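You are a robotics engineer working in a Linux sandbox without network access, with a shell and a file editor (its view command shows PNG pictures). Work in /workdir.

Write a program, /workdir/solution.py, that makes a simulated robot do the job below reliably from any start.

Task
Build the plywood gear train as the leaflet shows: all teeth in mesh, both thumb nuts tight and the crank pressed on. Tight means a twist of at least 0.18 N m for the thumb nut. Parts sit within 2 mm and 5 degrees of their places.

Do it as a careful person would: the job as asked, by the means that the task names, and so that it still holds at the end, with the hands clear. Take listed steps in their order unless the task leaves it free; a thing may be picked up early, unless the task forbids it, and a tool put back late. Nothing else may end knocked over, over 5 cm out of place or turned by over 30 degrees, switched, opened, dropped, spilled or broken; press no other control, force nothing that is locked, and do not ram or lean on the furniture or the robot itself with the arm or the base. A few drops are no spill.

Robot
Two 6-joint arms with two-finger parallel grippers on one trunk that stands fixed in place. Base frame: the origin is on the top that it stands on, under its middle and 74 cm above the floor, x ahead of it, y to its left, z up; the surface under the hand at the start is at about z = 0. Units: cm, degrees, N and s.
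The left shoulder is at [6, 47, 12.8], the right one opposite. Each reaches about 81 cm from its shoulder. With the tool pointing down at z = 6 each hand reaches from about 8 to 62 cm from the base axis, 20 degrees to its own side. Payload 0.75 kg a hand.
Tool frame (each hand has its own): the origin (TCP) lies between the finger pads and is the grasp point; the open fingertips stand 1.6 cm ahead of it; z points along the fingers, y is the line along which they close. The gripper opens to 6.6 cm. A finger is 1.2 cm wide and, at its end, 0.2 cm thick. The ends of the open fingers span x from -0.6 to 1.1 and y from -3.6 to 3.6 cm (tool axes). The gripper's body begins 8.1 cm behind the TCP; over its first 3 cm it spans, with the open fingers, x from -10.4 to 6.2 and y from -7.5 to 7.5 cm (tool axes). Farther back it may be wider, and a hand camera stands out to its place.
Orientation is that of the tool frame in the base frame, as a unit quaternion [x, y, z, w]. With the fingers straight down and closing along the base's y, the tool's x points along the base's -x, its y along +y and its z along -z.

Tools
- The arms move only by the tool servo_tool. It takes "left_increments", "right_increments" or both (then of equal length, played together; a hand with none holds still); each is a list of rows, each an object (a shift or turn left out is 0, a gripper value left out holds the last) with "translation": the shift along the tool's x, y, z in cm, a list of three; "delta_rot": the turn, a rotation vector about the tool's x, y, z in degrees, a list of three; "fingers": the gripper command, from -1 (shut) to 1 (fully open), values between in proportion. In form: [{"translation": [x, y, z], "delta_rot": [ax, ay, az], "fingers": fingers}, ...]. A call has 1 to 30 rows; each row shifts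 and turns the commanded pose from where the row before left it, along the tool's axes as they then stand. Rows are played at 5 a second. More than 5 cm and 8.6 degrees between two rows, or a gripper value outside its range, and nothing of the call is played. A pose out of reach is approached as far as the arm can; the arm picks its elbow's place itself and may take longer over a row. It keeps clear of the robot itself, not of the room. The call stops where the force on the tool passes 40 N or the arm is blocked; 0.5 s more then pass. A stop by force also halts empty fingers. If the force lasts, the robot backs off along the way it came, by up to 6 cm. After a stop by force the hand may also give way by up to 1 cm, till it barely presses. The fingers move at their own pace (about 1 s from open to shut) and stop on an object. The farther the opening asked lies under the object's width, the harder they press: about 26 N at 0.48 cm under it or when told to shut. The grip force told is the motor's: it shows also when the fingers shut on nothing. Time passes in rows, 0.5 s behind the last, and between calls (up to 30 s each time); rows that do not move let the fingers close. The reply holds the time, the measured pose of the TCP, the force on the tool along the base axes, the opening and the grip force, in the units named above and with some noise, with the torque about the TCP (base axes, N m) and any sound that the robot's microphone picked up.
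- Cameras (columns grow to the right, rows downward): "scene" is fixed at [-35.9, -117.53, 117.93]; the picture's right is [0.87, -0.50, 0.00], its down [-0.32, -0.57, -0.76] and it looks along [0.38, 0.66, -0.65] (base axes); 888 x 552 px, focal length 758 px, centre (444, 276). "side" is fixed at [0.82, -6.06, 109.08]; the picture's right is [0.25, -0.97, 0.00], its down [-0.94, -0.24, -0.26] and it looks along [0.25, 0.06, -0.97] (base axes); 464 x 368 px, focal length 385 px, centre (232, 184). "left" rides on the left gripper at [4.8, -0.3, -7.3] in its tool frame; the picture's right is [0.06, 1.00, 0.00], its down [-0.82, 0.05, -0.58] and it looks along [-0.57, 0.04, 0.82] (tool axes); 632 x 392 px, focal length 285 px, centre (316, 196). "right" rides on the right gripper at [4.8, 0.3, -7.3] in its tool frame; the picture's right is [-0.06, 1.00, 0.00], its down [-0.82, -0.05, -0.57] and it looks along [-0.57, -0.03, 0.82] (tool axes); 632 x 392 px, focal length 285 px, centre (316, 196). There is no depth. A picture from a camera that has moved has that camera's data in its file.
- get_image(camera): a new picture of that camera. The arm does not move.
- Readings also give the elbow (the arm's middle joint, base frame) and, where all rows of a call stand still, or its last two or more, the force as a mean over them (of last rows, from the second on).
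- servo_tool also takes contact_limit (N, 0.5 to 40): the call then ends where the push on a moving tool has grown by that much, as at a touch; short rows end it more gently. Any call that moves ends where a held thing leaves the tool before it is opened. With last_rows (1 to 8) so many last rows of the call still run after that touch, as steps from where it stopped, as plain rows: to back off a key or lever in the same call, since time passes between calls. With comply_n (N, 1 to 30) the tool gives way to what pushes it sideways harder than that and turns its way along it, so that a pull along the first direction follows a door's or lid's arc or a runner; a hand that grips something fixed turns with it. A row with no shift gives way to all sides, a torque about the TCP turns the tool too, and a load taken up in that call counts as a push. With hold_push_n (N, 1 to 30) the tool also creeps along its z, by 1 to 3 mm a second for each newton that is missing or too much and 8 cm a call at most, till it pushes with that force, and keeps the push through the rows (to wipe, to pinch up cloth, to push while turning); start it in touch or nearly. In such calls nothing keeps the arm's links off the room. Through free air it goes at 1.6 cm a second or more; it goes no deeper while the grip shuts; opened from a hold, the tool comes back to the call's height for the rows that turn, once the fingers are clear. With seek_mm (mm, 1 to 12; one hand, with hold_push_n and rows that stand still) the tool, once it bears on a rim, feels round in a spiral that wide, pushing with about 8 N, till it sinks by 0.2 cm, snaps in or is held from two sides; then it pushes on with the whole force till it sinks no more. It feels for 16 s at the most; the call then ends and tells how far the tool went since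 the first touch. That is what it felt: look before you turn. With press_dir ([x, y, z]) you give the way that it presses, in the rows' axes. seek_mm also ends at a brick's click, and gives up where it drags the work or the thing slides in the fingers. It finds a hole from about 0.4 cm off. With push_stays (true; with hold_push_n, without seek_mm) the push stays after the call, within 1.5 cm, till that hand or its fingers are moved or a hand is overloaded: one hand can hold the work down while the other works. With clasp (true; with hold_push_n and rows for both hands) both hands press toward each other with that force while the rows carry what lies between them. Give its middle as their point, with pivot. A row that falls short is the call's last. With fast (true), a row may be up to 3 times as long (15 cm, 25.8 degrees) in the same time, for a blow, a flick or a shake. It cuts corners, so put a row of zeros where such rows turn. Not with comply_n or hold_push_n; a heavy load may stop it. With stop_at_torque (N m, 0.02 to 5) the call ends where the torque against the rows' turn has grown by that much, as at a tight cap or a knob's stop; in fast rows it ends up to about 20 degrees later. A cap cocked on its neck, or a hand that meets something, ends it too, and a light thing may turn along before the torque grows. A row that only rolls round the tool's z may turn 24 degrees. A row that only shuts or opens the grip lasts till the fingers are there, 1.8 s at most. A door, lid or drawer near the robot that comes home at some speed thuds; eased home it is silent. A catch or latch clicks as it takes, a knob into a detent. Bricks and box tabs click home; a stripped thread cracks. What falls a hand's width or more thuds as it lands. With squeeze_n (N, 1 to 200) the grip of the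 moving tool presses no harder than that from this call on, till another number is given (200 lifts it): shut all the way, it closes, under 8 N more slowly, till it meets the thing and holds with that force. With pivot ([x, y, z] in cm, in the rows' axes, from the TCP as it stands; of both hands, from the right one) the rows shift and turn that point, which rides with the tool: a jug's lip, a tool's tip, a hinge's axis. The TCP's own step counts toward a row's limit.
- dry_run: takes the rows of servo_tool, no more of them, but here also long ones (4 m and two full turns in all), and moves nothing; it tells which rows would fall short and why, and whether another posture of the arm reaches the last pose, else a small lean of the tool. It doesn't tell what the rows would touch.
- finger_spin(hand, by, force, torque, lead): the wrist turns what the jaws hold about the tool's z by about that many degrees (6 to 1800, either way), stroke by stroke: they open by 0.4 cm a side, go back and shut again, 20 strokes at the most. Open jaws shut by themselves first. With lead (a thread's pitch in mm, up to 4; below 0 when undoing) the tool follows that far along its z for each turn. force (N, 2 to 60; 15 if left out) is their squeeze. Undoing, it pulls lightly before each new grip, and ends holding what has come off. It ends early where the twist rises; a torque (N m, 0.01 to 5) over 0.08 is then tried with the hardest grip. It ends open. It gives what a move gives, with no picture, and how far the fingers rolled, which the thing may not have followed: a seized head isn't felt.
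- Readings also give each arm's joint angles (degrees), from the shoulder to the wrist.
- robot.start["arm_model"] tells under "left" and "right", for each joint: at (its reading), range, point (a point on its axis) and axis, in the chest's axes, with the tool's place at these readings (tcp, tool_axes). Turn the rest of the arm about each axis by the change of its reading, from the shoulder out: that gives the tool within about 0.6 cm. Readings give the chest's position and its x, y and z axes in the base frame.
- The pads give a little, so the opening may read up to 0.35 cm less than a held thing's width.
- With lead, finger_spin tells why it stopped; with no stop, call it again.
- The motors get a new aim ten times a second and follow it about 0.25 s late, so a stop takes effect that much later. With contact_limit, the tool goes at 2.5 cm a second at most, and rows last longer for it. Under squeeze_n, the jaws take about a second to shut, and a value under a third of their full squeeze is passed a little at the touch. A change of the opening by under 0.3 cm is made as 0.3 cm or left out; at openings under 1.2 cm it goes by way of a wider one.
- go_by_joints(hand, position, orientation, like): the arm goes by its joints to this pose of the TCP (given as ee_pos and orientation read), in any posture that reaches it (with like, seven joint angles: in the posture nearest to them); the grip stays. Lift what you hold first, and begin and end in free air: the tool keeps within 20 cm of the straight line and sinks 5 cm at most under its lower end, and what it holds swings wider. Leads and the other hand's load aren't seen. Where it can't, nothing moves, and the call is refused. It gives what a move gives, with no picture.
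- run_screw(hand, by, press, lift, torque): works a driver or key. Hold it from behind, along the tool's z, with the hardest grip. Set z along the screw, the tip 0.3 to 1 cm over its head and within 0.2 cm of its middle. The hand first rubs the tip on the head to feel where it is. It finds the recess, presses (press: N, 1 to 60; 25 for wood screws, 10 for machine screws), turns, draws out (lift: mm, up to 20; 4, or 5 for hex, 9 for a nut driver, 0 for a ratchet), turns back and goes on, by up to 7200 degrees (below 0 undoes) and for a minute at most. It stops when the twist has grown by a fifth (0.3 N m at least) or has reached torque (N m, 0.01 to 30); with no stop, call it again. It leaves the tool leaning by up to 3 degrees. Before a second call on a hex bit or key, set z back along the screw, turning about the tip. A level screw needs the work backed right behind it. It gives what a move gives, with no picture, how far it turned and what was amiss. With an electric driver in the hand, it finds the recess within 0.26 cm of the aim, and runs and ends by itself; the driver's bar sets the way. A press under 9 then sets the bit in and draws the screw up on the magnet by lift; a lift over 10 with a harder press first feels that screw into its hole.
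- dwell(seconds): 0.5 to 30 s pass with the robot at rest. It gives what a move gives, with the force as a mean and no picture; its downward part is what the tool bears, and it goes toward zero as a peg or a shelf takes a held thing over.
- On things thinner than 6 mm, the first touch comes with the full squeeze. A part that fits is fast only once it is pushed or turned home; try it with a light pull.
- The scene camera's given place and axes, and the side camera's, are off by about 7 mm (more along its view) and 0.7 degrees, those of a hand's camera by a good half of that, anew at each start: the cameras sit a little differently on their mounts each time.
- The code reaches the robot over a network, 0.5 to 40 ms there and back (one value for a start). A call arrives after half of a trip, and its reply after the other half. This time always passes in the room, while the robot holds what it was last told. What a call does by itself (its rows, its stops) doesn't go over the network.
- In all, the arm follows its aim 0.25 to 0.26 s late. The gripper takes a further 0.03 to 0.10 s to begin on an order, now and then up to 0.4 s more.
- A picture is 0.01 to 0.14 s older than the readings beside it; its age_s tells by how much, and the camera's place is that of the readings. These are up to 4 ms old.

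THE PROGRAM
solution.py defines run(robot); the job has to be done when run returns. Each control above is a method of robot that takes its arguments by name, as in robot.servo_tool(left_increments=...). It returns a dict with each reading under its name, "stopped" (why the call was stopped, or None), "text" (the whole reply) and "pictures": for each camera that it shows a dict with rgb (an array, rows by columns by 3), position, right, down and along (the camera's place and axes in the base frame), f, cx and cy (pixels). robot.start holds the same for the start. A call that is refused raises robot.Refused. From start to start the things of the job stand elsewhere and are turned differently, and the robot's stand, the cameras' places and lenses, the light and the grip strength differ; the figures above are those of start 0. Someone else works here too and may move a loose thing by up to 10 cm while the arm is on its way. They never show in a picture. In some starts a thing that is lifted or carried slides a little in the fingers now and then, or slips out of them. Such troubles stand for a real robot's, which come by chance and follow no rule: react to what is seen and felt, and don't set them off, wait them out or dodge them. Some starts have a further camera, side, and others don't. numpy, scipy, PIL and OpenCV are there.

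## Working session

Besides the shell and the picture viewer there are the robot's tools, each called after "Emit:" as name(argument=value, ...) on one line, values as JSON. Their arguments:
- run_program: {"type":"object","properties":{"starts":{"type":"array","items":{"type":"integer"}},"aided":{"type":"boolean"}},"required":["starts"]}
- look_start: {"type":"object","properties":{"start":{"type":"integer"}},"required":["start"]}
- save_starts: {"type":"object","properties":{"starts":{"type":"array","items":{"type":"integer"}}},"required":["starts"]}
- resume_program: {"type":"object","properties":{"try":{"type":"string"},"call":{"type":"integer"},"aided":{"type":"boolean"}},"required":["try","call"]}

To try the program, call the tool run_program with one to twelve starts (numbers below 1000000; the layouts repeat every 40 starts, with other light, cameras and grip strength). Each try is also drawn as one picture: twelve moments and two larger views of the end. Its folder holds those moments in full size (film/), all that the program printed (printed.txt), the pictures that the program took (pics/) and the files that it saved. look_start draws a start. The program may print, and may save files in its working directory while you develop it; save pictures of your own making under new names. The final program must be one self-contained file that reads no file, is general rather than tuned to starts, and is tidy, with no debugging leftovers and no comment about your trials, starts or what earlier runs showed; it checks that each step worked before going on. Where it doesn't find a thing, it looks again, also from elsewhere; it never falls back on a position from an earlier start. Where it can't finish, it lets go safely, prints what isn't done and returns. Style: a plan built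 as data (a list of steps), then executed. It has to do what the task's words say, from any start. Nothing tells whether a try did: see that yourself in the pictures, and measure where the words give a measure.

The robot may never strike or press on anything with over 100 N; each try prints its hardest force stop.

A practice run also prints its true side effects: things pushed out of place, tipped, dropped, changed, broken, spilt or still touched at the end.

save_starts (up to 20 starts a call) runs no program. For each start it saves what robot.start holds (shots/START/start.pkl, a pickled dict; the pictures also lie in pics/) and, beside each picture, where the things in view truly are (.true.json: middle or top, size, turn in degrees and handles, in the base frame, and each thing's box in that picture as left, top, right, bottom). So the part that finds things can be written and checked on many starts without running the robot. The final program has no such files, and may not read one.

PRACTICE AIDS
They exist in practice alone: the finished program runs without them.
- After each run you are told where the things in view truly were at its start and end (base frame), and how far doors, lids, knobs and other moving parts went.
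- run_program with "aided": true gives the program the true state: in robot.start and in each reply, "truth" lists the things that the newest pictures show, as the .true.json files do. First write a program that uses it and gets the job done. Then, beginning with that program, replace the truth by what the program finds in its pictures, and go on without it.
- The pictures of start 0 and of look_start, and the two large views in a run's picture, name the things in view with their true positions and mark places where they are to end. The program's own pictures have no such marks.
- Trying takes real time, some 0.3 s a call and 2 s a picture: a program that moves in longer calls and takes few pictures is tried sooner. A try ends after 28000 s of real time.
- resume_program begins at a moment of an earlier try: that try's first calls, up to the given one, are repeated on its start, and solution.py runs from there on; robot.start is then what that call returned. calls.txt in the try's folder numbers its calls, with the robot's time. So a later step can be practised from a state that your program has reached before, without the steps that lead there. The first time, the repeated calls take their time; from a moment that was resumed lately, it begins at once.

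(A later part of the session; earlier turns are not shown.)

View /workdir/tmp/m.png

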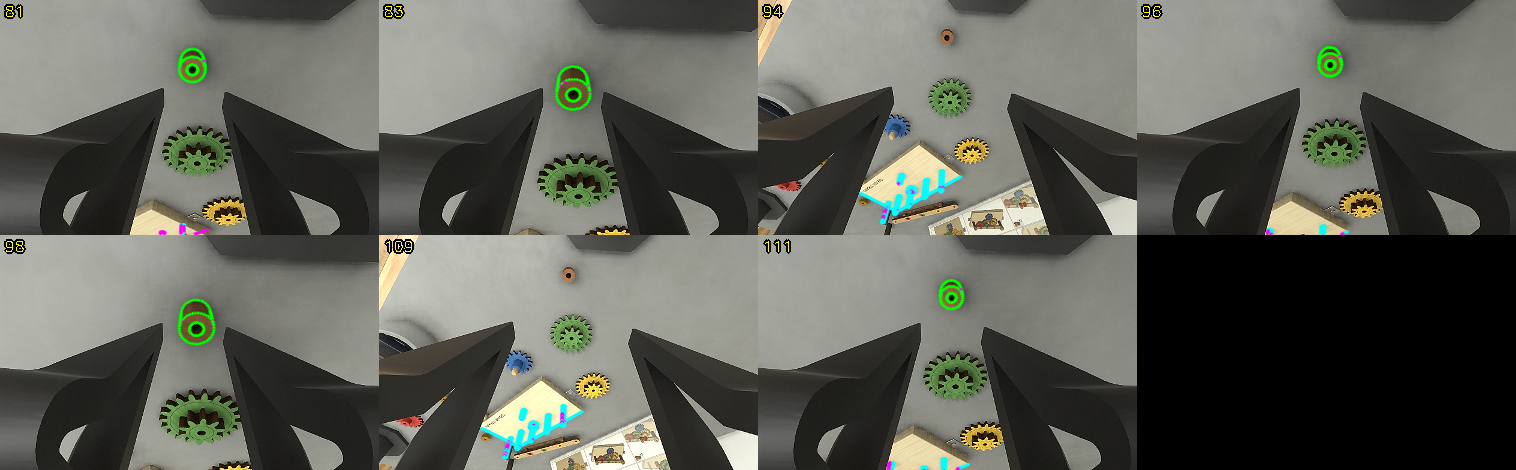

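```bash
cd /workdir; wc -l src/*.py; cat src/p0_geometry.py src/p1_vision.py
```

```text
   14 src/build.py
   62 src/hooks.py
  121 src/p0_geometry.py
  335 src/p1_vision.py
  147 src/p2_kit.py
  304 src/p3_arm.py
  199 src/p4_bench.py
  172 src/p5_ways.py
  358 src/p6_job.py
   13 src/p9_survey_test.py
   13 src/x_jit.py
    1 src/x_plan.py
   23 src/x_scr.py
 1762 total
"""Builds the plywood gear train as its leaflet shows. Units: cm, degrees, N.

The hand cameras find the plate and the parts by fitting their outlines. The same fits tell how far each
hand truly lies from its reading. Each step of PLAN takes one part, puts it on its peg and is checked by eye.
"""
import copy
from dataclasses import dataclass, replace
from functools import cached_property
from itertools import product

import cv2
import numpy as np
from scipy.linalg import block_diag
from scipy.spatial.transform import Rotation

cv2.setNumThreads(1)


class Trouble(Exception):
    """Something did not work as it should have."""


# ---------------------------------------------------------------- geometry

X, Y, Z = np.eye(3)
DOWN = np.diag([-1.0, 1.0, -1.0])


def rot(vector):
    """Rotation matrix of a rotation vector in radians."""
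    return cv2.Rodrigues(np.asarray(vector, float))[0]


def rotvec(matrix):
    """Rotation vector of a rotation matrix, in radians."""
    return Rotation.from_matrix(matrix).as_rotvec()


def turn(axis, degrees):
    return rot(np.asarray(axis) * np.radians(degrees))


def frame(place=(0, 0, 0), axes=None):
    pose = np.eye(4)
    pose[:3, 3] = place
    if axes is not None:
        pose[:3, :3] = axes
    return pose


def spun(pose, degrees):
    return pose @ frame(axes=turn(Z, degrees))


def shifted(pose, shift):
    return frame(pose[:3, 3] + shift, pose[:3, :3])


def levelled(pose):
    return frame(pose[:3, 3], turn(Z, heading(pose[:3, 0])))


def inv(pose):
    return np.linalg.inv(pose)


def carry(pose, points):
    return np.asarray(points, float) @ pose[:3, :3].T + pose[:3, 3]


def length(vector):
    return float(np.linalg.norm(vector))


def unit(vectors):
    vectors = np.asarray(vectors, float)
    return vectors / (np.linalg.norm(vectors, axis=-1, keepdims=True) + 1e-12)


def cross(a, b):
    return a[..., [1, 2, 0]] * b[..., [2, 0, 1]] - a[..., [2, 0, 1]] * b[..., [1, 2, 0]]


def wrap(angle, period=360.0):
    return (angle + period / 2) % period - period / 2


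def heading(vector):
    return np.degrees(np.arctan2(vector[1], vector[0]))


def angle_between(a, b):
    return np.degrees(np.arccos(np.clip(a @ b, -1, 1)))


def radial(angles):
    return np.stack([np.cos(angles), np.sin(angles), np.zeros_like(angles)], -1)


def difference(pose, other):
    """Shift and rotation vector that lead from other to pose."""
    return np.r_[pose[:3, 3] - other[:3, 3], rotvec(pose[:3, :3] @ other[:3, :3].T)]


def nudged(pose, step):
    return frame(pose[:3, 3] + step[:3], rot(step[3:6]) @ pose[:3, :3])


def apart(pose, other):
    """Distance and angle between two poses."""
    step = difference(pose, other)
    return length(step[:3]), np.degrees(length(step[3:]))


def attitude(yaw, tilt=0.0):
    """Axes of a tool that points down; with tilt its fingers point forward, away from its camera."""
    return turn(Z, yaw) @ turn(Y, -tilt) @ DOWN
HOOK = []  # DEV
def DEBUG(*a): [h(*a) for h in HOOK]  # DEV
LOGS = []  # DEV
def LOG(*a): [h(*a) for h in LOGS]  # DEV
from p0_geometry import *

# ---------------------------------------------------------------- solids

# Ranges of hue (degrees), saturation and value, with the table top as white and value 1.
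COLOURS = {
    "plate": ((36, 75), (0.11, 0.36), (0.65, 9)),
    "wood": ((28, 40), (0.36, 0.60), (0.55, 9)),
    "knob": ((26, 44), (0.22, 0.56), (0.55, 9)),
    "bridge": ((30, 46), (0.28, 0.52), (0.95, 9)),
    "burnt": ((15, 38), (0.42, 1.1), (0.08, 0.80)),
    "brown": ((15, 30), (0.48, 0.72), (0.30, 1.6)),
    "orange": ((17, 31), (0.68, 1.1), (0.45, 9)),
    "yellow": ((38, 58), (0.52, 1.1), (0.40, 9)),
    "brass": ((37, 68), (0.44, 1.1), (0.35, 9)),
    "green": ((75, 135), (0.28, 1.1), (0.25, 9)),
    "blue": ((195, 235), (0.35, 1.1), (0.25, 9)),
    "red": ((-12, 12), (0.45, 1.1), (0.35, 9)),
    "black": ((-999, 999), (-1, 0.40), (-1, 0.52)),
    "table": ((-999, 999), (-1, 0.14), (0.45, 1.5)),
    "paper": ((-999, 999), (-1, 0.12), (1.3, 9)),
}
# Edges that are told by contrast alone: the inner side is the brighter one, or either is.
BRIGHTER, EITHER = "brighter", "either"
EDGE_TYPES = list(COLOURS) + [BRIGHTER, EITHER]


def likeness(hsv, colour):
    """How well white-balanced HSV values suit a colour, from 0 to 1."""
    hue = np.where(hsv[..., 0] > 300, hsv[..., 0] - 360, hsv[..., 0])
    result = 1.0
    for values, (low, high), soft in zip((hue, hsv[..., 1], hsv[..., 2]), COLOURS[colour], (6, 0.1, 0.2)):
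        result = result * np.clip(np.minimum(values - low, high - values) / soft + 0.7, 0, 1)
    return result


def slab(values, target, low, high):
    """The stretch of the lines from values to target that lies between low and high."""
    ends = (np.array([[low], [high]]) - values) / (target - values + 1e-9)
    return np.maximum(ends.min(0), 0.0), np.minimum(ends.max(0), 1.0)


def bore_edge(middle, radius):
    out = radial(np.linspace(0, 2 * np.pi, 28, endpoint=False))
    return middle + radius * out, cross(Z, out), -out, EITHER


class Solid:
    """A piece of a body. For hiding and touching it counts as an upright cylinder, or as its box if it has one.

    Its method edges(eye) yields points, tangents, outward directions and the type of each edge seen from eye."""

    pose, box, radius, span = np.eye(4), None, 0.0, (0.0, 0.0)

    def hides(self, points, eye, margin):
        start, stop = slab(points[:, 2], eye[2], self.span[0] + 0.03, self.span[1] - 0.03)
        if self.box is None:
            ray = (eye - points)[:, :2]
            nearest = np.clip(-np.sum(points[:, :2] * ray, 1) / (np.sum(ray * ray, 1) + 1e-9), start, stop)
            gap = np.linalg.norm(points[:, :2] + nearest[:, None] * ray, axis=1)
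            return (start < stop) & (gap < self.radius + margin)
        for k in (0, 1):
            first, last = slab(points[:, k], eye[k], self.box[0, k] - margin, self.box[1, k] + margin)
            start, stop = np.maximum(start, first), np.minimum(stop, last)
        return start < stop

    def room(self, points):
        """How clear of the solid the points are. A hand keeps its height well, so room above counts fourfold."""
        if self.box is None:
            beside = np.hypot(points[:, 0], points[:, 1]) - self.radius
        else:
            beside = np.maximum(self.box[0] - points[:, :2], points[:, :2] - self.box[1]).max(1)
        return np.maximum(beside, np.maximum(4 * (points[:, 2] - self.span[1]), self.span[0] - points[:, 2]))


class Lathe(Solid):
    """A convex turned solid; its profile lists (radius, height) from the bottom up."""

    def __init__(self, profile, colour, at=(0, 0), bore=0.0, top=None):
        self.profile, self.colour, self.bore, self.top = np.array(profile, float), colour, bore, top
        self.pose = frame((*at, 0))
        self.radius = self.profile[:, 0].max()
        self.span = self.profile[0, 1], self.profile[-1, 1]
        self.points = self.radius * radial(np.radians(np.arange(0, 360, 30)))

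    def edges(self, eye):
        rise = np.diff(self.profile, axis=0)
        normals = np.vstack([[0, -1], unit(np.c_[rise[:, 1], -rise[:, 0]]), [0, 1]])
        for i, (radius, height) in enumerate(self.profile):
            out = radial(np.linspace(0, 2 * np.pi, int(16 + 24 * radius), endpoint=False))
            points, along = radius * out + height * Z, cross(Z, out)
            below, above = (n[0] * out + n[1] * Z for n in normals[i:i + 2])
            sees_below, sees_above = (np.sum(n * (eye - points), 1) > 0 for n in (below, above))
            rim = sees_below != sees_above
            yield points[rim], along[rim], (below + above)[rim], self.colour
            if self.top and i == len(rise):
                crease = sees_below & sees_above
                yield points[crease], along[crease], out[crease], self.top
        distance, bearing = np.hypot(*eye[:2]) + 1e-9, np.arctan2(eye[1], eye[0])
        for (radius, height), (wider, higher), (n_out, n_up) in zip(self.profile, rise, normals[1:]):
            cosine = (radius - n_up * (eye[2] - height) / n_out) / distance
            if abs(cosine) < 1:
                count = max(1, int(higher / 0.16))
                share = ((np.arange(count) + 0.5) / count)[:, None]
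                for out in radial(bearing + np.arccos(cosine) * np.array([-1, 1])):
                    along = np.tile(wider * out + higher * Z, (count, 1))
                    yield radius * out + height * Z + share * along, along, np.tile(out, (count, 1)), self.colour
        if self.bore and not self.span[0] < eye[2] < self.span[1]:
            yield bore_edge((0, 0, self.span[int(eye[2] > self.span[1])]), self.bore)


class Prism(Solid):
    """A flat solid; its outline runs anticlockwise and its bores are (x, y, radius)."""

    def __init__(self, outline, span, colour, side, bores=(), spacing=0.3, crease=None, rounding=0.0):
        outline = np.c_[np.array(outline, float), np.zeros(len(outline))]
        self.span, self.colour, self.side, self.bores = span, colour, side, bores
        self.crease, self.rounding = crease, rounding
        self.radius = np.linalg.norm(outline, axis=1).max()
        if not 0.9 < np.ptp(outline[:, 0]) / np.ptp(outline[:, 1]) < 1.1:
            self.box = np.array([outline.min(0)[:2], outline.max(0)[:2]])
        points, along = [], []
        for a, b in zip(outline, np.roll(outline, -1, axis=0)):
            count = max(1, int(length(b - a) / spacing))
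            points += [a + (b - a) * (k + 0.5) / count for k in range(count)]
            along += [unit(b - a)] * count
        self.points, self.along = np.array(points), np.array(along)
        self.out = cross(self.along, Z)

    def edges(self, eye):
        if self.span[0] < eye[2] < self.span[1]:
            return
        up = Z if eye[2] > self.span[1] else -Z
        near, far = self.span[::-1] if eye[2] > self.span[1] else self.span
        front = np.sum(self.out * (eye - self.points), 1) > 0
        for chosen, height, face, colour in ((~front, near, up, self.colour), (front, far, -up, self.side)):
            points, along, out = self.points[chosen] + height * Z, self.along[chosen], self.out[chosen]
            if self.rounding:
                normal = unit(cross(along, eye - points))
                normal *= np.sign(np.sum(normal * (out + face), 1))[:, None]
                points = points + self.rounding * (normal - out - face)
            yield points, along, out + face, colour
        if self.crease:
            yield self.points[front] + near * Z, self.along[front], self.out[front], self.crease
        for x, y, radius in self.bores:
            yield bore_edge((x, y, near), radius)


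class Lines(Solid):
    """Bare edges, each given as (start, end, outward direction, number of points)."""

    def __init__(self, lines, colour):
        self.lines, self.colour = lines, colour

    def edges(self, eye):
        for start, end, out, count in self.lines:
            points = np.linspace(start, end, count + 2)[1:-1]
            yield points, np.tile(end - start, (count, 1)), np.tile(out, (count, 1)), self.colour


def placed(body, pose):
    return [(solid, pose @ solid.pose) for solid in body]


def hidden(points, eye, solids, margin):
    """For each placed solid, which of the points it hides from the eye."""
    backs = [inv(pose) for _, pose in solids]
    return np.array([solid.hides(carry(back, points), carry(back, eye), margin)
                     for (solid, _), back in zip(solids, backs)], bool).reshape(len(solids), len(points))


# ---------------------------------------------------------------- pictures

class View:
    """A white-balanced picture. Its pose places the camera in the frame that the fits use."""

    def __init__(self, picture, white, pose):
        self.rgb = cv2.GaussianBlur(picture["rgb"].astype(np.float32), (0, 0), 0.6) / np.float32(white)
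        self.f, self.centre = picture["f"], np.array([picture["cx"], picture["cy"]]) - 0.5
        self.pose = pose
        self.clear = np.zeros(self.rgb.shape[:2], np.uint8)
        self.clear[2:-2, 2:-2] = 1

    @property
    def eye(self):
        return self.pose[:3, 3]

    def seen_from(self, pose):
        other = copy.copy(self)
        other.pose = pose
        return other

    def pixels(self, points):
        local = carry(inv(self.pose), points)
        return self.centre + self.f * local[..., :2] / np.maximum(local[..., 2:], 0.2)

    def on_level(self, pixel, height):
        ray = self.pose[:3, :3] @ np.r_[(pixel - self.centre) / self.f, 1]
        return self.eye + ray * (height - self.eye[2]) / min(ray[2], -0.05)

    def cover(self, points):
        """Leaves out the part of the picture that the hull of the points takes up."""
        hull = cv2.convexHull(np.round(self.pixels(points)).astype(np.int32))
        cv2.fillConvexPoly(self.clear, hull, 0)
        cv2.polylines(self.clear, [hull], True, 0, 2)

    def shows(self, pixels):
        spots = np.clip(np.round(pixels).astype(int), 0, np.array(self.clear.shape[::-1]) - 1)
        return self.clear[spots[..., 1], spots[..., 0]] > 0

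    def colours(self, pixels):
        pixels = np.float32(pixels)
        return cv2.remap(self.rgb, pixels[..., 0], pixels[..., 1], cv2.INTER_LINEAR, borderMode=cv2.BORDER_REPLICATE)

    def vote(self, points, colour):
        """For a grid of points: up to 0.6 where it has the colour, down to -0.4 where not, 0 where unseen."""
        pixels = self.pixels(points)
        return (likeness(cv2.cvtColor(self.colours(pixels), cv2.COLOR_RGB2HSV), colour) - 0.4) * self.shows(pixels)

    def blobs(self, colour):
        """Middle pixel and area of each patch of a colour."""
        mask = np.uint8(likeness(cv2.cvtColor(self.rgb, cv2.COLOR_RGB2HSV), colour) > 0.5)
        mask = cv2.morphologyEx(mask, cv2.MORPH_CLOSE, np.ones((3, 3), np.uint8)) & self.clear
        mask = cv2.morphologyEx(mask, cv2.MORPH_OPEN, np.ones((2, 2), np.uint8))
        _, _, stats, middles = cv2.connectedComponentsWithStats(mask)
        return [(middle - 0.5, area) for middle, area in zip(middles[1:], stats[1:, 4]) if area > 12]

    def edge_strength(self, pixels, normals, types, reach):
        """Along each normal: how much each offset looks like an edge of its type, and where that edge is."""
        offsets = np.arange(-reach - 3, reach + 4)
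        spots = pixels[:, None] + offsets[None, :, None] * normals[:, None]
        rgb = self.colours(spots)
        hsv, light = cv2.cvtColor(rgb, cv2.COLOR_RGB2HSV), rgb.mean(2)
        slope = np.linalg.norm(rgb[:, 2:] - rgb[:, :-2], axis=2)
        before, peak, after = slope[:, 1:-3], slope[:, 2:-2], slope[:, 3:-1]
        inner, outer = slice(1, -5), slice(5, -1)
        suits = np.ones_like(peak)
        for index in np.unique(types):
            rows, name = types == index, EDGE_TYPES[index]
            if name in COLOURS:
                like = likeness(hsv[rows], name)
                inside = np.maximum(like[:, inner], like[:, :-6])
                suits[rows] = inside * (1 - 0.75 * np.minimum(like[:, outer], like[:, 6:]))
            elif name == BRIGHTER:
                suits[rows] = np.clip(4 * (light[rows, inner] / (light[rows, outer] + 0.02) - 1.03), 0, 1)
        contrast = peak / (light[:, 3:-3] + 0.25)
        clear = self.shows(spots)
        strength = suits * contrast / (contrast + 0.15) * (contrast > 0.04) * (clear[:, inner] & clear[:, outer])
        strength *= (peak >= before) & (peak > after) & (peak >= 0.8 * np.maximum(slope[:, :-4], slope[:, 4:]))
        shift = np.clip(0.5 * (after - before) / (2 * peak - before - after + 1e-6), -0.5, 0.5)
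        return strength, offsets[3:-3] + shift

    def outline(self, solids, blockers):
        """The visible edge points of placed solids, their outward normals and types, and whose they are."""
        chunks = [np.zeros((0, 11))]
        for owner, (solid, pose) in enumerate(solids):
            for points, along, out, name in solid.edges(carry(inv(pose), self.eye)):
                if name is None:
                    continue
                tags = np.tile([EDGE_TYPES.index(name), owner], (len(points), 1))
                chunks.append(np.hstack([carry(pose, points), along @ pose[:3, :3].T, out @ pose[:3, :3].T, tags]))
        table = np.vstack(chunks)
        table = table[self.shows(self.pixels(table[:, :3]))]
        starts = table[:, :3] + 0.12 * unit(self.eye - table[:, :3])
        others = table[:, 10] != np.arange(len(solids))[:, None]
        behind = np.vstack([hidden(starts, self.eye, solids, 0.05) & others, hidden(starts, self.eye, blockers, 0.15)])
        table = table[~behind.any(0)]
        normals = unit(cross(table[:, 3:6], table[:, :3] - self.eye))
        normals *= np.sign(np.sum(normals * table[:, 6:9], 1))[:, None]
        return table[:, :3], normals, table[:, 9].astype(int), table[:, 10].astype(int)


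class Fit:
    """Fits the pose of a model to the edges in a view.

    The model is a list of (body, pose in the model, spins): a body that spins may turn about its own z.
    slack is how far the guess may be off: three shifts in cm and three turns in degrees.
    support is the share of the visible outline that lies on edges, count the number of its points that do."""

    def __init__(self, view, model, guess, slack, reaches=(12, 6, 3), blockers=()):
        self.view, self.model, self.pose, self.blockers = view, model, guess, blockers
        self.spins, self.covariance = np.zeros(len(model)), np.eye(6)
        slack = np.r_[slack[:3], np.radians([*slack[3:], *(4 if spins else 0.001 for _, _, spins in model)])]
        for reach in reaches:
            self.improve(guess, slack, reach)

    def improve(self, guess, slack, reach):
        view = self.view
        poses = [spun(self.pose @ pose, np.degrees(spin)) for (_, pose, _), spin in zip(self.model, self.spins)]
        solids = [item for (body, _, _), pose in zip(self.model, poses) for item in placed(body, pose)]
        points, normals, types, owners = view.outline(solids, self.blockers)
        self.support, self.count = 0.0, 0
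        if len(points) < 8:
            return
        owners = np.array([k for k, (body, _, _) in enumerate(self.model) for _ in body])[owners]
        rows, across = np.arange(len(points)), (normals @ view.pose[:3, :3])[:, :2]
        scale = view.f / carry(inv(view.pose), points)[:, 2] / np.linalg.norm(across, axis=1)
        pixels, across = view.pixels(points), unit(across)
        strength, offsets = view.edge_strength(pixels, across, types, reach)
        jacobian, axes = np.zeros((len(points), len(slack))), np.array(poses)[owners]
        jacobian[:, :3], jacobian[:, 3:6] = normals, cross(points - self.pose[:3, 3], normals)
        jacobian[rows, 6 + owners] = np.sum(cross(axes[:, :3, 2], points - axes[:, :3, 3]) * normals, 1)
        jacobian *= scale[:, None]
        drift, step = np.r_[difference(self.pose, guess), self.spins], np.zeros(len(slack))
        for width in np.geomspace(0.7 * reach, max(0.18 * reach, 0.6), 6):
            votes = strength * np.exp(-0.5 * ((offsets - (jacobian @ step)[:, None]) / width) ** 2)
            best = votes.argmax(1)
            weighted = jacobian.T * votes[rows, best] / max(width, 1.0) ** 2
            information = weighted @ jacobian + np.diag(slack ** -2.0)
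            step = np.linalg.solve(information, weighted @ offsets[rows, best] - drift / slack ** 2)
        self.pose, self.spins = nudged(self.pose, step), self.spins + step[6:]
        self.covariance = np.linalg.inv(information)[:6, :6]
        hits = (strength[rows, best] > 0.12) & (np.abs(offsets[rows, best] - jacobian @ step) < 1.2)
        self.count, self.support = int(hits.sum()), float(hits.mean())
        self.debug = pixels + across * (jacobian @ step)[:, None], hits  # DEV


def fit_body(view, body, guess, slack, reaches=(12, 6, 3), blockers=()):
    return Fit(view, [(body, np.eye(4), False)], guess, slack, reaches, blockers)


def find_patch(views, colour, level, depth, width):
    """The level rectangle that best covers a colour and has none of it just before it, or None."""
    along, across = np.meshgrid(np.arange(0, 66, 0.5), np.arange(-55, 55, 0.5), indexing="ij")
    grid = np.stack([along, across, np.full_like(along, level)], -1)
    rows, columns = int(2 * depth), int(2 * width)
    kernel = np.vstack([-np.ones((6, columns)), np.ones((rows, columns)), np.zeros((6, columns))])
    best, found = 0.15 * rows * columns, None
    for yaw in range(-21, 22, 3):
        points = grid @ turn(Z, yaw).T
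        votes = np.float32(np.clip(sum(view.vote(points, colour) for view in views), -0.5, 1))
        scores = cv2.filter2D(votes, -1, kernel, borderType=cv2.BORDER_CONSTANT)
        if scores.max() > best:
            best, found = scores.max(), frame(points.reshape(-1, 3)[scores.argmax()], turn(Z, yaw))
    return found
```

```bash
cd /workdir; cat src/p2_kit.py src/p3_arm.py
```

```text
from p1_vision import *

# ---------------------------------------------------------------- the kit

# The plate's frame lies on its top at the middle axle, x away from the robot. Pegs are (x, y, height of the tip).
PLATE_TOP = 1.8
AXLES = {"left axle": (0, 6.0, 5.1), "middle axle": (0, 0, 5.1), "right axle": (0, -5.6, 5.1),
         "front axle": (-5.889, 2.6, 2.6)}
STUDS = {"left stud": (0, 11.7, 5.7), "right stud": (0, -10.7, 5.7)}
PEGS = {**AXLES, **STUDS, "shaft": (-5.889, 2.6, 4.3), "both studs": (0, 0.5, 5.7)}


def rod(radius, low, high, colour, **more):
    return Lathe([(radius, low), (radius, high)], colour, **more)


def block(x_range, y_range, z_range, colour=None, **more):
    (near, far), (right, left) = x_range, y_range
    return Prism([(near, right), (far, right), (far, left), (near, left)], z_range, colour, None, **more)


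def half_round(x, y, radius, facing):
    return list((x, y) + radius * radial(np.radians(facing + np.linspace(-90, 90, 7)))[:, :2])


def wheel(teeth, span, colour, crease, **more):
    flank = [(0.2 * teeth - 0.47, 0.30), (0.2 * teeth, 0.285), (0.2 * teeth + 0.38, 0.10)]
    tooth = [(radius, -half, 0) for radius, half in flank] + [(radius, half, 0) for radius, half in flank[::-1]]
    outline = [(turn(Z, 360 * k / teeth) @ corner)[:2] for k in range(teeth) for corner in tooth]
    return Prism(outline, span, colour, "burnt", crease=crease, **more)


def double_gear(colour):
    return [wheel(20, (0, 0.6), colour, colour), wheel(10, (0.6, 1.8), BRIGHTER, colour, bores=[(0, 0, 0.415)])]


def tube(height, bore, colour):
    return [rod(1.0, 0, height, colour, bore=bore, top=BRIGHTER)]


def bridge_body():
    corners = [(0.3 * x, 11.5 * y) + 0.9 * radial(np.radians(start + np.linspace(0, 90, 5)))[:, :2]
               for x, y, start in ((1, 1, 0), (-1, 1, 90), (-1, -1, 180), (1, -1, 270))]
    rings = {"yellow": 5.5, "green": -0.5, "red": -6.1}
    bores = [(0, 11.2, 0.32), (0, -11.2, 0.32)] + [(0, y, 0.42) for y in rings.values()]
    return [Prism(np.vstack(corners), (0, 0.6), "bridge", "burnt", bores=bores, crease="bridge"),
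            *(rod(0.93, 0.6, 0.605, colour, at=(0, y)) for colour, y in rings.items())]


def nut_body():
    corners = 1.4 * radial(np.radians(np.arange(0, 360, 30)))[:, :2]
    return [Prism(corners, (0.4, 1.3), "brass", EITHER, bores=[(0, 0, 0.32)], spacing=0.17, crease=EITHER),
            rod(0.6, 0, 0.4, None)]


def crank_body():
    return [rod(1.2, 0, 1.2, "orange", bore=0.61),
            Prism([(0.9, 0.8), (0.9, -0.8), *half_round(2.7, 0, 0.8, 0)], (0, 0.6), "burnt", "burnt", spacing=0.15),
            rod(0.49, 0.6, 1.17, "knob", at=(2.7, 0)),
            Lathe([(0.49, 1.17), (0.8, 1.7), (0.8, 2.77), (0.6, 2.98)], "knob", at=(2.7, 0))]


PLATE = [block((-10.2, 5.19), (-13, 14), (-PLATE_TOP, 0), "plate", rounding=0.2),
         *(Lathe([(0.4, 0), (0.4, tip - 0.32), (0.2, tip)], "wood", at=(x, y)) for x, y, tip in AXLES.values()),
         *(rod(0.29, 0, tip, EITHER, at=(x, y)) for x, y, tip in STUDS.values())]
PLATE_TABS = [block((-4, -1), (-15.8, 16.8), (-PLATE_TOP, -1))]
BRIDGE_REST = [block((-1.5, 1.5), span, (-1.4, top)) for span, top in
               (((-7.5, 7.5), -0.9), ((-7.5, -5.5), 0), ((5.5, 7.5), 0))]
LEAFLET = [block((0.45 * height, 20), (-22, 22), (0, height + 3)) for height in range(0, 27, 3)]
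UPRIGHT = np.eye(4)


@dataclass(eq=False)
class Kind:
    """A kind of part. Its frame lies on its underside, in its bore."""
    name: str
    body: list
    marks: list        # (colour, point); the first is the middle of the patch by which it is found
    patch: float       # area of that patch, cm2
    width: float       # between the pads
    grip: tuple        # lowest and highest height at which the pads hold it
    period: float = 0  # turn after which it looks the same; 0 if it is round
    yaws: tuple = tuple(range(0, 360, 15))  # ways the hand may face, in its frame
    rests: tuple = (UPRIGHT,)               # ways it may lie on a level top
    offsets: tuple = (0,)                   # where along its y the hand may take it
    fallen: tuple = (0, 1.05, 2.0)          # x, z and width of the grip by which it is stood up

    @property
    def radius(self):
        return max(solid.radius + length(solid.pose[:2, 3]) for solid in self.body)

    @property
    def height(self):
        return max(solid.span[1] for solid in self.body)

    @cached_property
    def points(self):
        return np.vstack([carry(solid.pose, solid.points[::1 + len(solid.points) // 40] + height * Z)
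                          for solid in self.body for height in solid.span])


def disc_marks(colour, radius):
    return [(colour, (0, 0, 0.8))] + [(name, distance * out + 0.5 * Z) for out in radial(np.arange(16) * np.pi / 8)
                                      for name, distance in ((colour, radius), ("table", radius + 1.3))]


def on_its_side(radius, roll=0):
    return frame((0, 0, radius), turn(X, 90) @ turn(Z, roll))


KINDS = {kind.name: kind for kind in (
    Kind("short spacer", tube(1.1, 0.416, "brown"), [("brown", (0, 0, 0.6))], 3.2, 2.0, (0.25, 1.1)),
    Kind("tall spacer", tube(2.2, 0.416, "brown"), [("brown", (0, 0, 1.1))], 4.2, 2.0, (0.7, 2.2)),
    Kind("pillar", tube(4.1, 0.33, "black"), [("black", (0, 0, 2.0))], 6.0, 2.0, (2.95, 4.1)),
    Kind("yellow gear", double_gear("yellow"), disc_marks("yellow", 3.4), 42, 4.55, (0.85, 1.8), 36,
         tuple(range(0, 360, 36))),
    Kind("green gear", double_gear("green"), disc_marks("green", 3.4), 42, 4.55, (0.85, 1.8), 36,
         tuple(range(0, 360, 36))),
    Kind("red gear", [wheel(18, (0, 0.6), "red", "red"), rod(1.1, 0.6, 1.8, None, bore=0.415)],
         disc_marks("red", 3.0), 38, 2.2, (0.85, 1.8), 20),
    Kind("blue gear", [wheel(14, (0, 0.6), "blue", "blue"), rod(1.1, 0.6, 3.05, None),
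                       Lathe([(0.61, 3.05), (0.61, 3.97), (0.43, 4.3)], "wood")],
         disc_marks("blue", 2.2), 22, 2.2, (1.3, 2.8), 360 / 14),
    Kind("bridge", bridge_body(), [("green", (0, -0.5, 0.6)), ("yellow", (0.65, 5.5, 0.6)), ("red", (0.65, -6.1, 0.6)),
                                   ("bridge", (0, 9, 0.6)), ("bridge", (0, -9, 0.6))], 2.0, 2.4, (-0.35, 0.6), 360,
         (90, 270), (frame((0, 0, 1.4)),), (-2.8, 0, 2.8)),
    Kind("thumb nut", nut_body(), [("brass", (0, 0, 1.0))], 6.0, 2.75, (0.3, 1.3), 30, tuple(range(15, 360, 30))),
    Kind("crank", crank_body(), [("orange", (0, 0, 0.6)), ("orange", (-0.8, 0, 0.6)), ("burnt", (1.9, 0, 0.2)),
                                 ("burnt", (3.1, 0, 0.2)), ("knob", (2.7, 0, 2.7)), ("knob", (2.7, 0, 1.9))],
         3.5, 2.4, (0.2, 1.2), 360, (0, 180), (on_its_side(1.2, -8), on_its_side(1.2, 188), UPRIGHT),
         fallen=(1.15, 1.05, 4.7)),
)}


@dataclass(eq=False)
class Part:
    kind: Kind
    pose: np.ndarray
    trust: float = 0.0

    @property
    def solids(self):
        return placed(self.kind.body, self.pose)

    @property
    def upright(self):
        return self.pose[2, 2] > 0.9
from p2_kit import *

# ---------------------------------------------------------------- the arms

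UPPER_ARM, FOREARM, HAND = 30.59, 30.0, 20.0
FULL_OPENING = 6.6
WORTH_REVERSING = np.radians([0.2, 0.2, 0.25, 0, 0, 0.2])  # least motion for which a joint is turned back
FINGERTIP = np.array([0.28, 0, 1.62])
FINGER_EDGES = (((0.77, 0.22, 1.62), (1.35, 1.39, -1.2), (1, 1, 1), 12),
                ((-0.2, -0.01, 1.62), (-1.75, 0.42, -2.7), (0, -1, 0), 16),
                ((0.77, 0, 1.62), (-0.2, -0.01, 1.62), (0, -1, 0), 6))
FINGER_HULLS = ([(0.77, 0, 1.62), (0.77, 0.22, 1.62), (-0.2, 0, 1.62), (2.0, 2.7, -4.3), (-2.6, 0.65, -5),
                 (-2, 6, -4.3), (2.0, 0.5, -4.3)],
                [(2.9, 0.5, -4.6), (2.9, 3.2, -4.6), (-2.6, 0.65, -5), (-2, 9, -5)])
FIXTURES = [(rod(radius, 0, height, None), frame((x, y, 0))) for x, y, radius, height in (
    (0, 0, 4.6, 8), (0, 0, 3, 90), (6, 47, 10, 2), (6, -47, 10, 2), (6, 47, 6, 14), (6, -47, 6, 14))]


def on_fingers(points, opening):
    """Points given from one pad's plane, for each of the two fingers."""
    return [(np.array(points, float) + (0, opening / 2, 0)) * (1, side, 1) for side in (1, -1)]


def hand_points(opening):
    """Points on the outside of the hand, with room to spare round its body."""
    finger = [(0.28 + x * (0.5 + 0.33 * back), y * (0.25 + 0.45 * back), 1.62 - back)
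              for back in (0, 0.8, 1.7, 2.7, 3.8, 5, 6.3) for x in (-1, 0, 1) for y in (0, 1)]
    rail = [(x, y, -7.2) for x in (-3.5, 0, 3.5) for y in np.linspace(-8, 8, 9)]
    housings = [(x, y, z) for x in (-11, -8.5, -6, 5, 6.8) for y in (-3.5, -1.2, 1.2, 3.5) for z in (-7.4, -11.5)]
    wrist = [(x, y, z) for x in (-4, 4) for y in (-4, 4) for z in (-16, -21)]
    return np.vstack([*on_fingers(finger, opening), rail, housings, wrist])


def camera_pose(picture):
    axes = np.array([picture["right"], picture["down"], picture["along"]]).T
    return frame(picture["position"], Rotation.from_matrix(axes).as_matrix())


class Posture:
    """How an arm stands, elbow up, to hold its tool at a pose."""

    def __init__(self, shoulder, pose):
        tip, pointing = pose[:3, 3], pose[:3, 2]
        wrist = tip - HAND * pointing
        line = wrist - shoulder
        self.span, self.radius = length(line), length(line[:2])
        side = unit(cross(Z, line))
        cosine = (UPPER_ARM ** 2 + self.span ** 2 - FOREARM ** 2) / (2 * UPPER_ARM * self.span)
        elbow = shoulder + UPPER_ARM * rot(-side * np.arccos(min(cosine, 0.999))) @ unit(line)
        forearm = unit(wrist - elbow)
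        hinge = unit(cross(forearm, pointing))
        axes = np.array([Z, side, side, forearm, hinge, pointing])
        pivots = np.array([shoulder, shoulder, elbow, wrist, wrist, wrist])
        self.jacobian = np.vstack([cross(axes, tip - pivots).T, axes.T])
        self.wrist_axes = np.array([cross(hinge, pointing), hinge, pointing]).T
        self.bend, self.twist = angle_between(forearm, pointing), angle_between(hinge, side)
        self.roll = heading(self.wrist_axes.T @ pose[:3, 0])
        # By so much friction holds each joint behind its aim; at the shoulder it grows with the load.
        self.play = np.radians([0.22, 0.13 + 0.0115 * self.radius, 0.5, 0.07, 0.12, 0.27])

    def joint_motion(self, pose, start):
        return np.linalg.solve(self.jacobian, difference(pose, start))

    @property
    def possible(self):
        return (17 < self.span < 58.4 and self.radius > 10 and 22 < self.bend < 120
                and self.twist < 70 and abs(self.roll) < 155)


class Misreading:
    """Learns how far a hand truly lies from its reading: a Gaussian process over what its camera has told."""

    FIXED = np.r_[[0.4] * 3, np.radians([3] * 3), [0.4] * 3, np.radians(1)]
    LOCAL = np.r_[[0.2] * 3, np.radians([0.6] * 3)]
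    NOISE = np.r_[[0.02] * 3, np.radians([0.08, 0.08, 0.3])]

    def __init__(self, shoulder):
        self.shoulder, self.samples = shoulder, []

    def describe(self, pose):
        """What errors fixed in the wrist and in the room do at a pose, and where the pose lies among others."""
        posture, basis = Posture(self.shoulder, pose), np.zeros((6, 10))
        basis[:3, :3] = basis[3:, 3:6] = posture.wrist_axes
        basis[:3, 6:9], basis[:, 9] = np.eye(3), np.r_[cross(Z, pose[:3, 3] - 30 * X), Z]
        return basis * self.FIXED, np.r_[pose[:3, 3] / 25, pose[:3, 2] / 0.6, posture.roll / 200]

    def kernel(self, some, others):
        (bases, spots), (other_bases, other_spots) = (map(np.array, zip(*items)) for items in (some, others))
        near = np.exp(-0.5 * np.sum((spots[:, None] - other_spots) ** 2, 2))
        return np.vstack(bases) @ np.vstack(other_bases).T + np.kron(near, np.diag(self.LOCAL ** 2))

    def learn(self, reading, true, covariance):
        noise = 2 * covariance + np.diag(self.NOISE ** 2)
        self.samples = self.samples[-60:] + [(self.describe(reading), difference(true, reading), noise)]
        self.known, errors, noises = zip(*self.samples)
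        spread = self.kernel(self.known, self.known) + block_diag(*noises)
        self.weights = np.linalg.solve(spread, np.concatenate(errors))

    def at(self, pose):
        return self.kernel([self.describe(pose)], self.known) @ self.weights if self.samples else np.zeros(6)


class Arm:
    """One arm with its hand and camera. Poses are true ones unless they are called readings."""

    def __init__(self, robot, side):
        self.robot, self.side, self.sign = robot, side, 1 if side == "left" else -1
        self.shoulder = np.array([6, 47 * self.sign, 12.8])
        self.misreading = Misreading(self.shoulder)
        self.note(robot.start)
        self.aim = self.reading  # what the motors were last told, as far as it is known
        self.mount = inv(self.reading) @ camera_pose(robot.start["pictures"][side])
        self.white = np.ones(3)
        self.held, self.hold = None, None  # the part in the hand, and its pose in the tool's frame

    def note(self, reply):
        side = self.side
        self.reading = frame(reply[side + "_ee_pos"], Rotation.from_quat(reply[side + "_orientation"]).as_matrix())
        self.opening, self.force = reply[side + "_width"], np.array(reply[side + "_contact_force"])
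        return reply

    @property
    def pose(self):
        return self.true_pose(self.reading)

    @property
    def posture(self):
        return Posture(self.shoulder, self.reading)

    def true_pose(self, reading):
        return nudged(reading, self.misreading.at(reading))

    def reading_for(self, pose):
        return nudged(pose, -self.misreading.at(nudged(pose, -self.misreading.at(pose))))

    def polar(self, pose):
        """A pose as bearing and distance from the shoulder, height, lean and roll."""
        offset = pose[:3, 3] - self.shoulder
        axes = turn(Z, -heading(offset)) @ pose[:3, :3] @ DOWN
        lean = unit(cross(Z, axes[:, 2])) * np.radians(angle_between(Z, axes[:, 2]))
        return np.r_[heading(offset), length(offset[:2]), offset[2], lean[:2], heading(rot(-lean) @ axes[:, 0])]

    def from_polar(self, values):
        bearing, distance, height, lean_x, lean_y, roll = values
        facing = turn(Z, bearing)
        axes = facing @ rot((lean_x, lean_y, 0)) @ turn(Z, roll) @ DOWN
        return frame(self.shoulder + facing @ (distance, 0, height), axes)

    def route(self, start, goal, step=3.6):
        """The poses on the way from start to goal, swinging about the shoulder, a row apart."""
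        a, b = self.polar(start), self.polar(goal)
        change = np.abs(b - a)
        way = length([np.radians(change[0]) * max(a[1], b[1]), change[1], change[2]])
        turning = length([abs(b[0] + b[5] - a[0] - a[5]), np.degrees(length(change[3:5]))])
        count = int(max(way / step, turning / 6.6, change[0] / 6.6)) + 1
        return [self.from_polar(values) for values in np.linspace(a, b, count + 1)[1:]]

    def play(self, rows, **options):
        return self.note(self.robot.servo_tool(**{self.side + "_increments": rows}, **options))

    def lead(self, aims, step, opening=None):
        """Takes the motors' aim through poses, in rows of at most so many cm."""
        rows = []
        for aim in aims:
            change = difference(aim, self.aim)
            count = int(max(length(change[:3]) / step, np.degrees(length(change[3:])) / min(2.5 * step, 8))) + 1
            for _ in range(count):
                before, self.aim = self.aim, nudged(self.aim, change / count)
                row = inv(before) @ self.aim
                rows.append({"translation": row[:3, 3].tolist(), "delta_rot": np.degrees(rotvec(row[:3, :3])).tolist()})
        if opening is not None:
            rows[0].update(finger_row(opening))
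        for first in range(0, len(rows), 30):
            stopped = self.play(rows[first:first + 30])["stopped"]
            if stopped:
                self.aim = self.reading
                raise Trouble(f"the {self.side} arm was stopped: {stopped}")

    def move(self, *poses, step=3.6, opening=None):
        """Goes through poses and comes to rest at the last, aiming ahead by what friction holds the joints back."""
        readings, aims = [self.reading], []
        for pose in poses:
            readings += self.route(readings[-1], self.reading_for(pose), step)
        lag = self.posture.joint_motion(self.aim, self.reading)
        for last, reading in zip(readings, readings[1:]):
            posture = Posture(self.shoulder, reading)
            motion = posture.joint_motion(reading, last)
            lag = np.clip(np.where(np.abs(motion) > 0.001, np.sign(motion), lag), -posture.play, posture.play)
            aims.append(nudged(reading, posture.jacobian @ lag))
        self.lead(aims + aims[-1:] * int(step > 1.2), 4.8, opening)
        if apart(readings[0], readings[-1])[0] > 8:
            self.aim = nudged(self.reading, posture.jacobian @ (0.8 * lag))

    def shift(self, vector, step=1.0):
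        self.move(shifted(self.pose, vector), step=step)

    def roll(self, degrees, per_row=23.0, **options):
        """Turns the last joint alone. Returns why it was stopped, or None."""
        count = int(abs(degrees) / per_row) + 1
        stopped = self.play([{"delta_rot": [0, 0, degrees / count]}] * count, **options)["stopped"]
        self.aim = self.reading if stopped else spun(self.aim, degrees)
        return stopped

    def push(self, newtons, **options):
        """Presses straight down."""
        reply = self.play([{}] * 8, hold_push_n=newtons, press_dir=(-self.pose[2, :3]).tolist(), **options)
        self.aim = self.reading
        return reply

    def inch(self, pose, point):
        """A slow step that brings a point of the tool to where a pose would put it.

        The big joints have much play. Where one would have to turn back by little, the wrist does its part."""
        posture, goal = self.posture, self.reading_for(pose)
        motion, lag = (posture.joint_motion(other, self.reading) for other in (goal, self.aim))
        used = (motion * lag > 0.4 * np.abs(motion) * posture.play) | (np.abs(motion) >= WORTH_REVERSING)
        effect = posture.jacobian.copy()
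        effect[:3] += cross(effect[3:].T, self.reading[:3, :3] @ point).T
        effect *= np.array([[30], [30], [6], [90], [90], [150]])
        motion, wanted = np.zeros(6), effect @ motion
        motion[used] = np.linalg.lstsq(effect[:, used], wanted, rcond=None)[0]
        way = np.sign(motion) * (np.abs(motion) > 0.0005)
        lag = np.where(way, way * np.clip(way * lag, posture.play, 1.6 * posture.play),
                       np.clip(lag, -1.3 * posture.play, 1.3 * posture.play))
        self.lead([nudged(self.reading, posture.jacobian @ joints) for joints in (lag, lag + motion)], 0.2)

    def error(self, pose, points, upward):
        """How far points that ride with the tool lie from where a pose would put them, with a weight for height."""
        return np.linalg.norm((carry(pose, points) - carry(self.pose, points)) * (1, 1, upward), axis=1).max()

    def settle(self, pose, points, near, tries, upward=0.3):
        """Corrects the hand's pose till the points lie near their places."""
        if max(np.divide(apart(pose, self.pose), (1.2, 5))) > 1:
            self.move(pose, step=0.6)
        for _ in range(tries):
            LOG('  settle', round(self.error(pose, points, upward), 3), difference(self.pose, pose) * [1, 1, 1, 57, 57, 57])  # DEV
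            if self.error(pose, points, upward) < near:
                break
            self.inch(pose, np.mean(points, axis=0))

    def relax(self):
        """Takes the motors' aim to where the hand is, so that it neither presses nor creeps."""
        self.lead([self.reading], 0.5)

    def set_fingers(self, opening, **options):
        return self.play([finger_row(opening)], **options)

    def photograph(self):
        picture = self.robot.get_image(camera=self.side)["pictures"][self.side]
        return Shot(picture, self.reading, self.opening)

    def view_of(self, shot):
        tool = self.true_pose(shot.reading)
        view = View(shot.picture, self.white, tool @ self.mount)
        for hull in FINGER_HULLS:
            for points in on_fingers(hull, shot.opening):
                view.cover(carry(tool, points))
        return view

    def refit_hold(self, shot):
        """Sees how the part lies in the hand, also after it has slid. Returns whether it is there."""
        view, body = self.view_of(shot).seen_from(self.mount), self.held.kind.body
        fit = fit_body(view, body, self.hold, [0.3, 0.08, 0.25, 1, 3, 3], (16, 8, 4, 3))
        if fit.support < 0.7:
            slides = [frame(FINGERTIP + (x, 0, z), turn(Y, tilt)) @ frame(-FINGERTIP)
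                      for x, z, tilt in product((-0.4, 0, 0.4), (0, 0.5), (-12, 0, 12))]
            fits = [fit_body(view, body, slide @ self.hold, [0.3, 0.08, 0.3, 1, 6, 4], (12, 6, 3)) for slide in slides]
            fit = max(fit, *fits, key=lambda other: other.support + 0.08 * (other is fit))
        DEBUG("hold", view, fit, None)  # DEV
        LOG('  hold', fit.count, round(fit.support, 2), difference(fit.pose, self.hold) * [1, 1, 1, 57, 57, 57])  # DEV
        if fit.support > 0.5:
            self.hold = fit.pose
        return fit.support > 0.5

    def calibrate(self, shots):
        """Takes the camera's white from the table top, and its place on the hand from the fingers' edges."""
        table = np.array([[(x, y, 0) for x in range(8, 50)] for y in range(-40, 40)], float)
        greys = []
        for view in map(self.view_of, shots):
            pixels = view.pixels(table)
            greys.append(view.colours(pixels)[view.shows(pixels)])
        self.white = self.white * np.median(np.vstack(greys), axis=0)
        at_camera, fits = frame(self.mount[:3, 3]), []
        for shot in shots:
            lines = [(start, end, np.multiply(out, (1, side, 1)), count) for *ends, out, count in FINGER_EDGES
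                     for (start, end), side in zip(on_fingers(ends, shot.opening), (1, -1))]
            fits.append(Fit(View(shot.picture, self.white, self.mount), [([Lines(lines, "black")], inv(at_camera), False)],
                            at_camera, [0.5, 0.5, 0.5, 0.25, 0.25, 0.25], (40, 22, 10, 4, 3)))
        best = max(fit.support for fit in fits)
        if best < 0.6:
            raise Trouble(f"the {self.side} camera does not show its fingers")
        step = np.median([difference(fit.pose, at_camera) for fit in fits if fit.support > best - 0.1], axis=0)
        self.mount = at_camera @ inv(nudged(at_camera, step)) @ self.mount


@dataclass
class Shot:
    picture: dict
    reading: np.ndarray
    opening: float


def finger_row(opening):
    return {"fingers": float(np.clip(2 * opening / FULL_OPENING - 1, -1, 1))}
```

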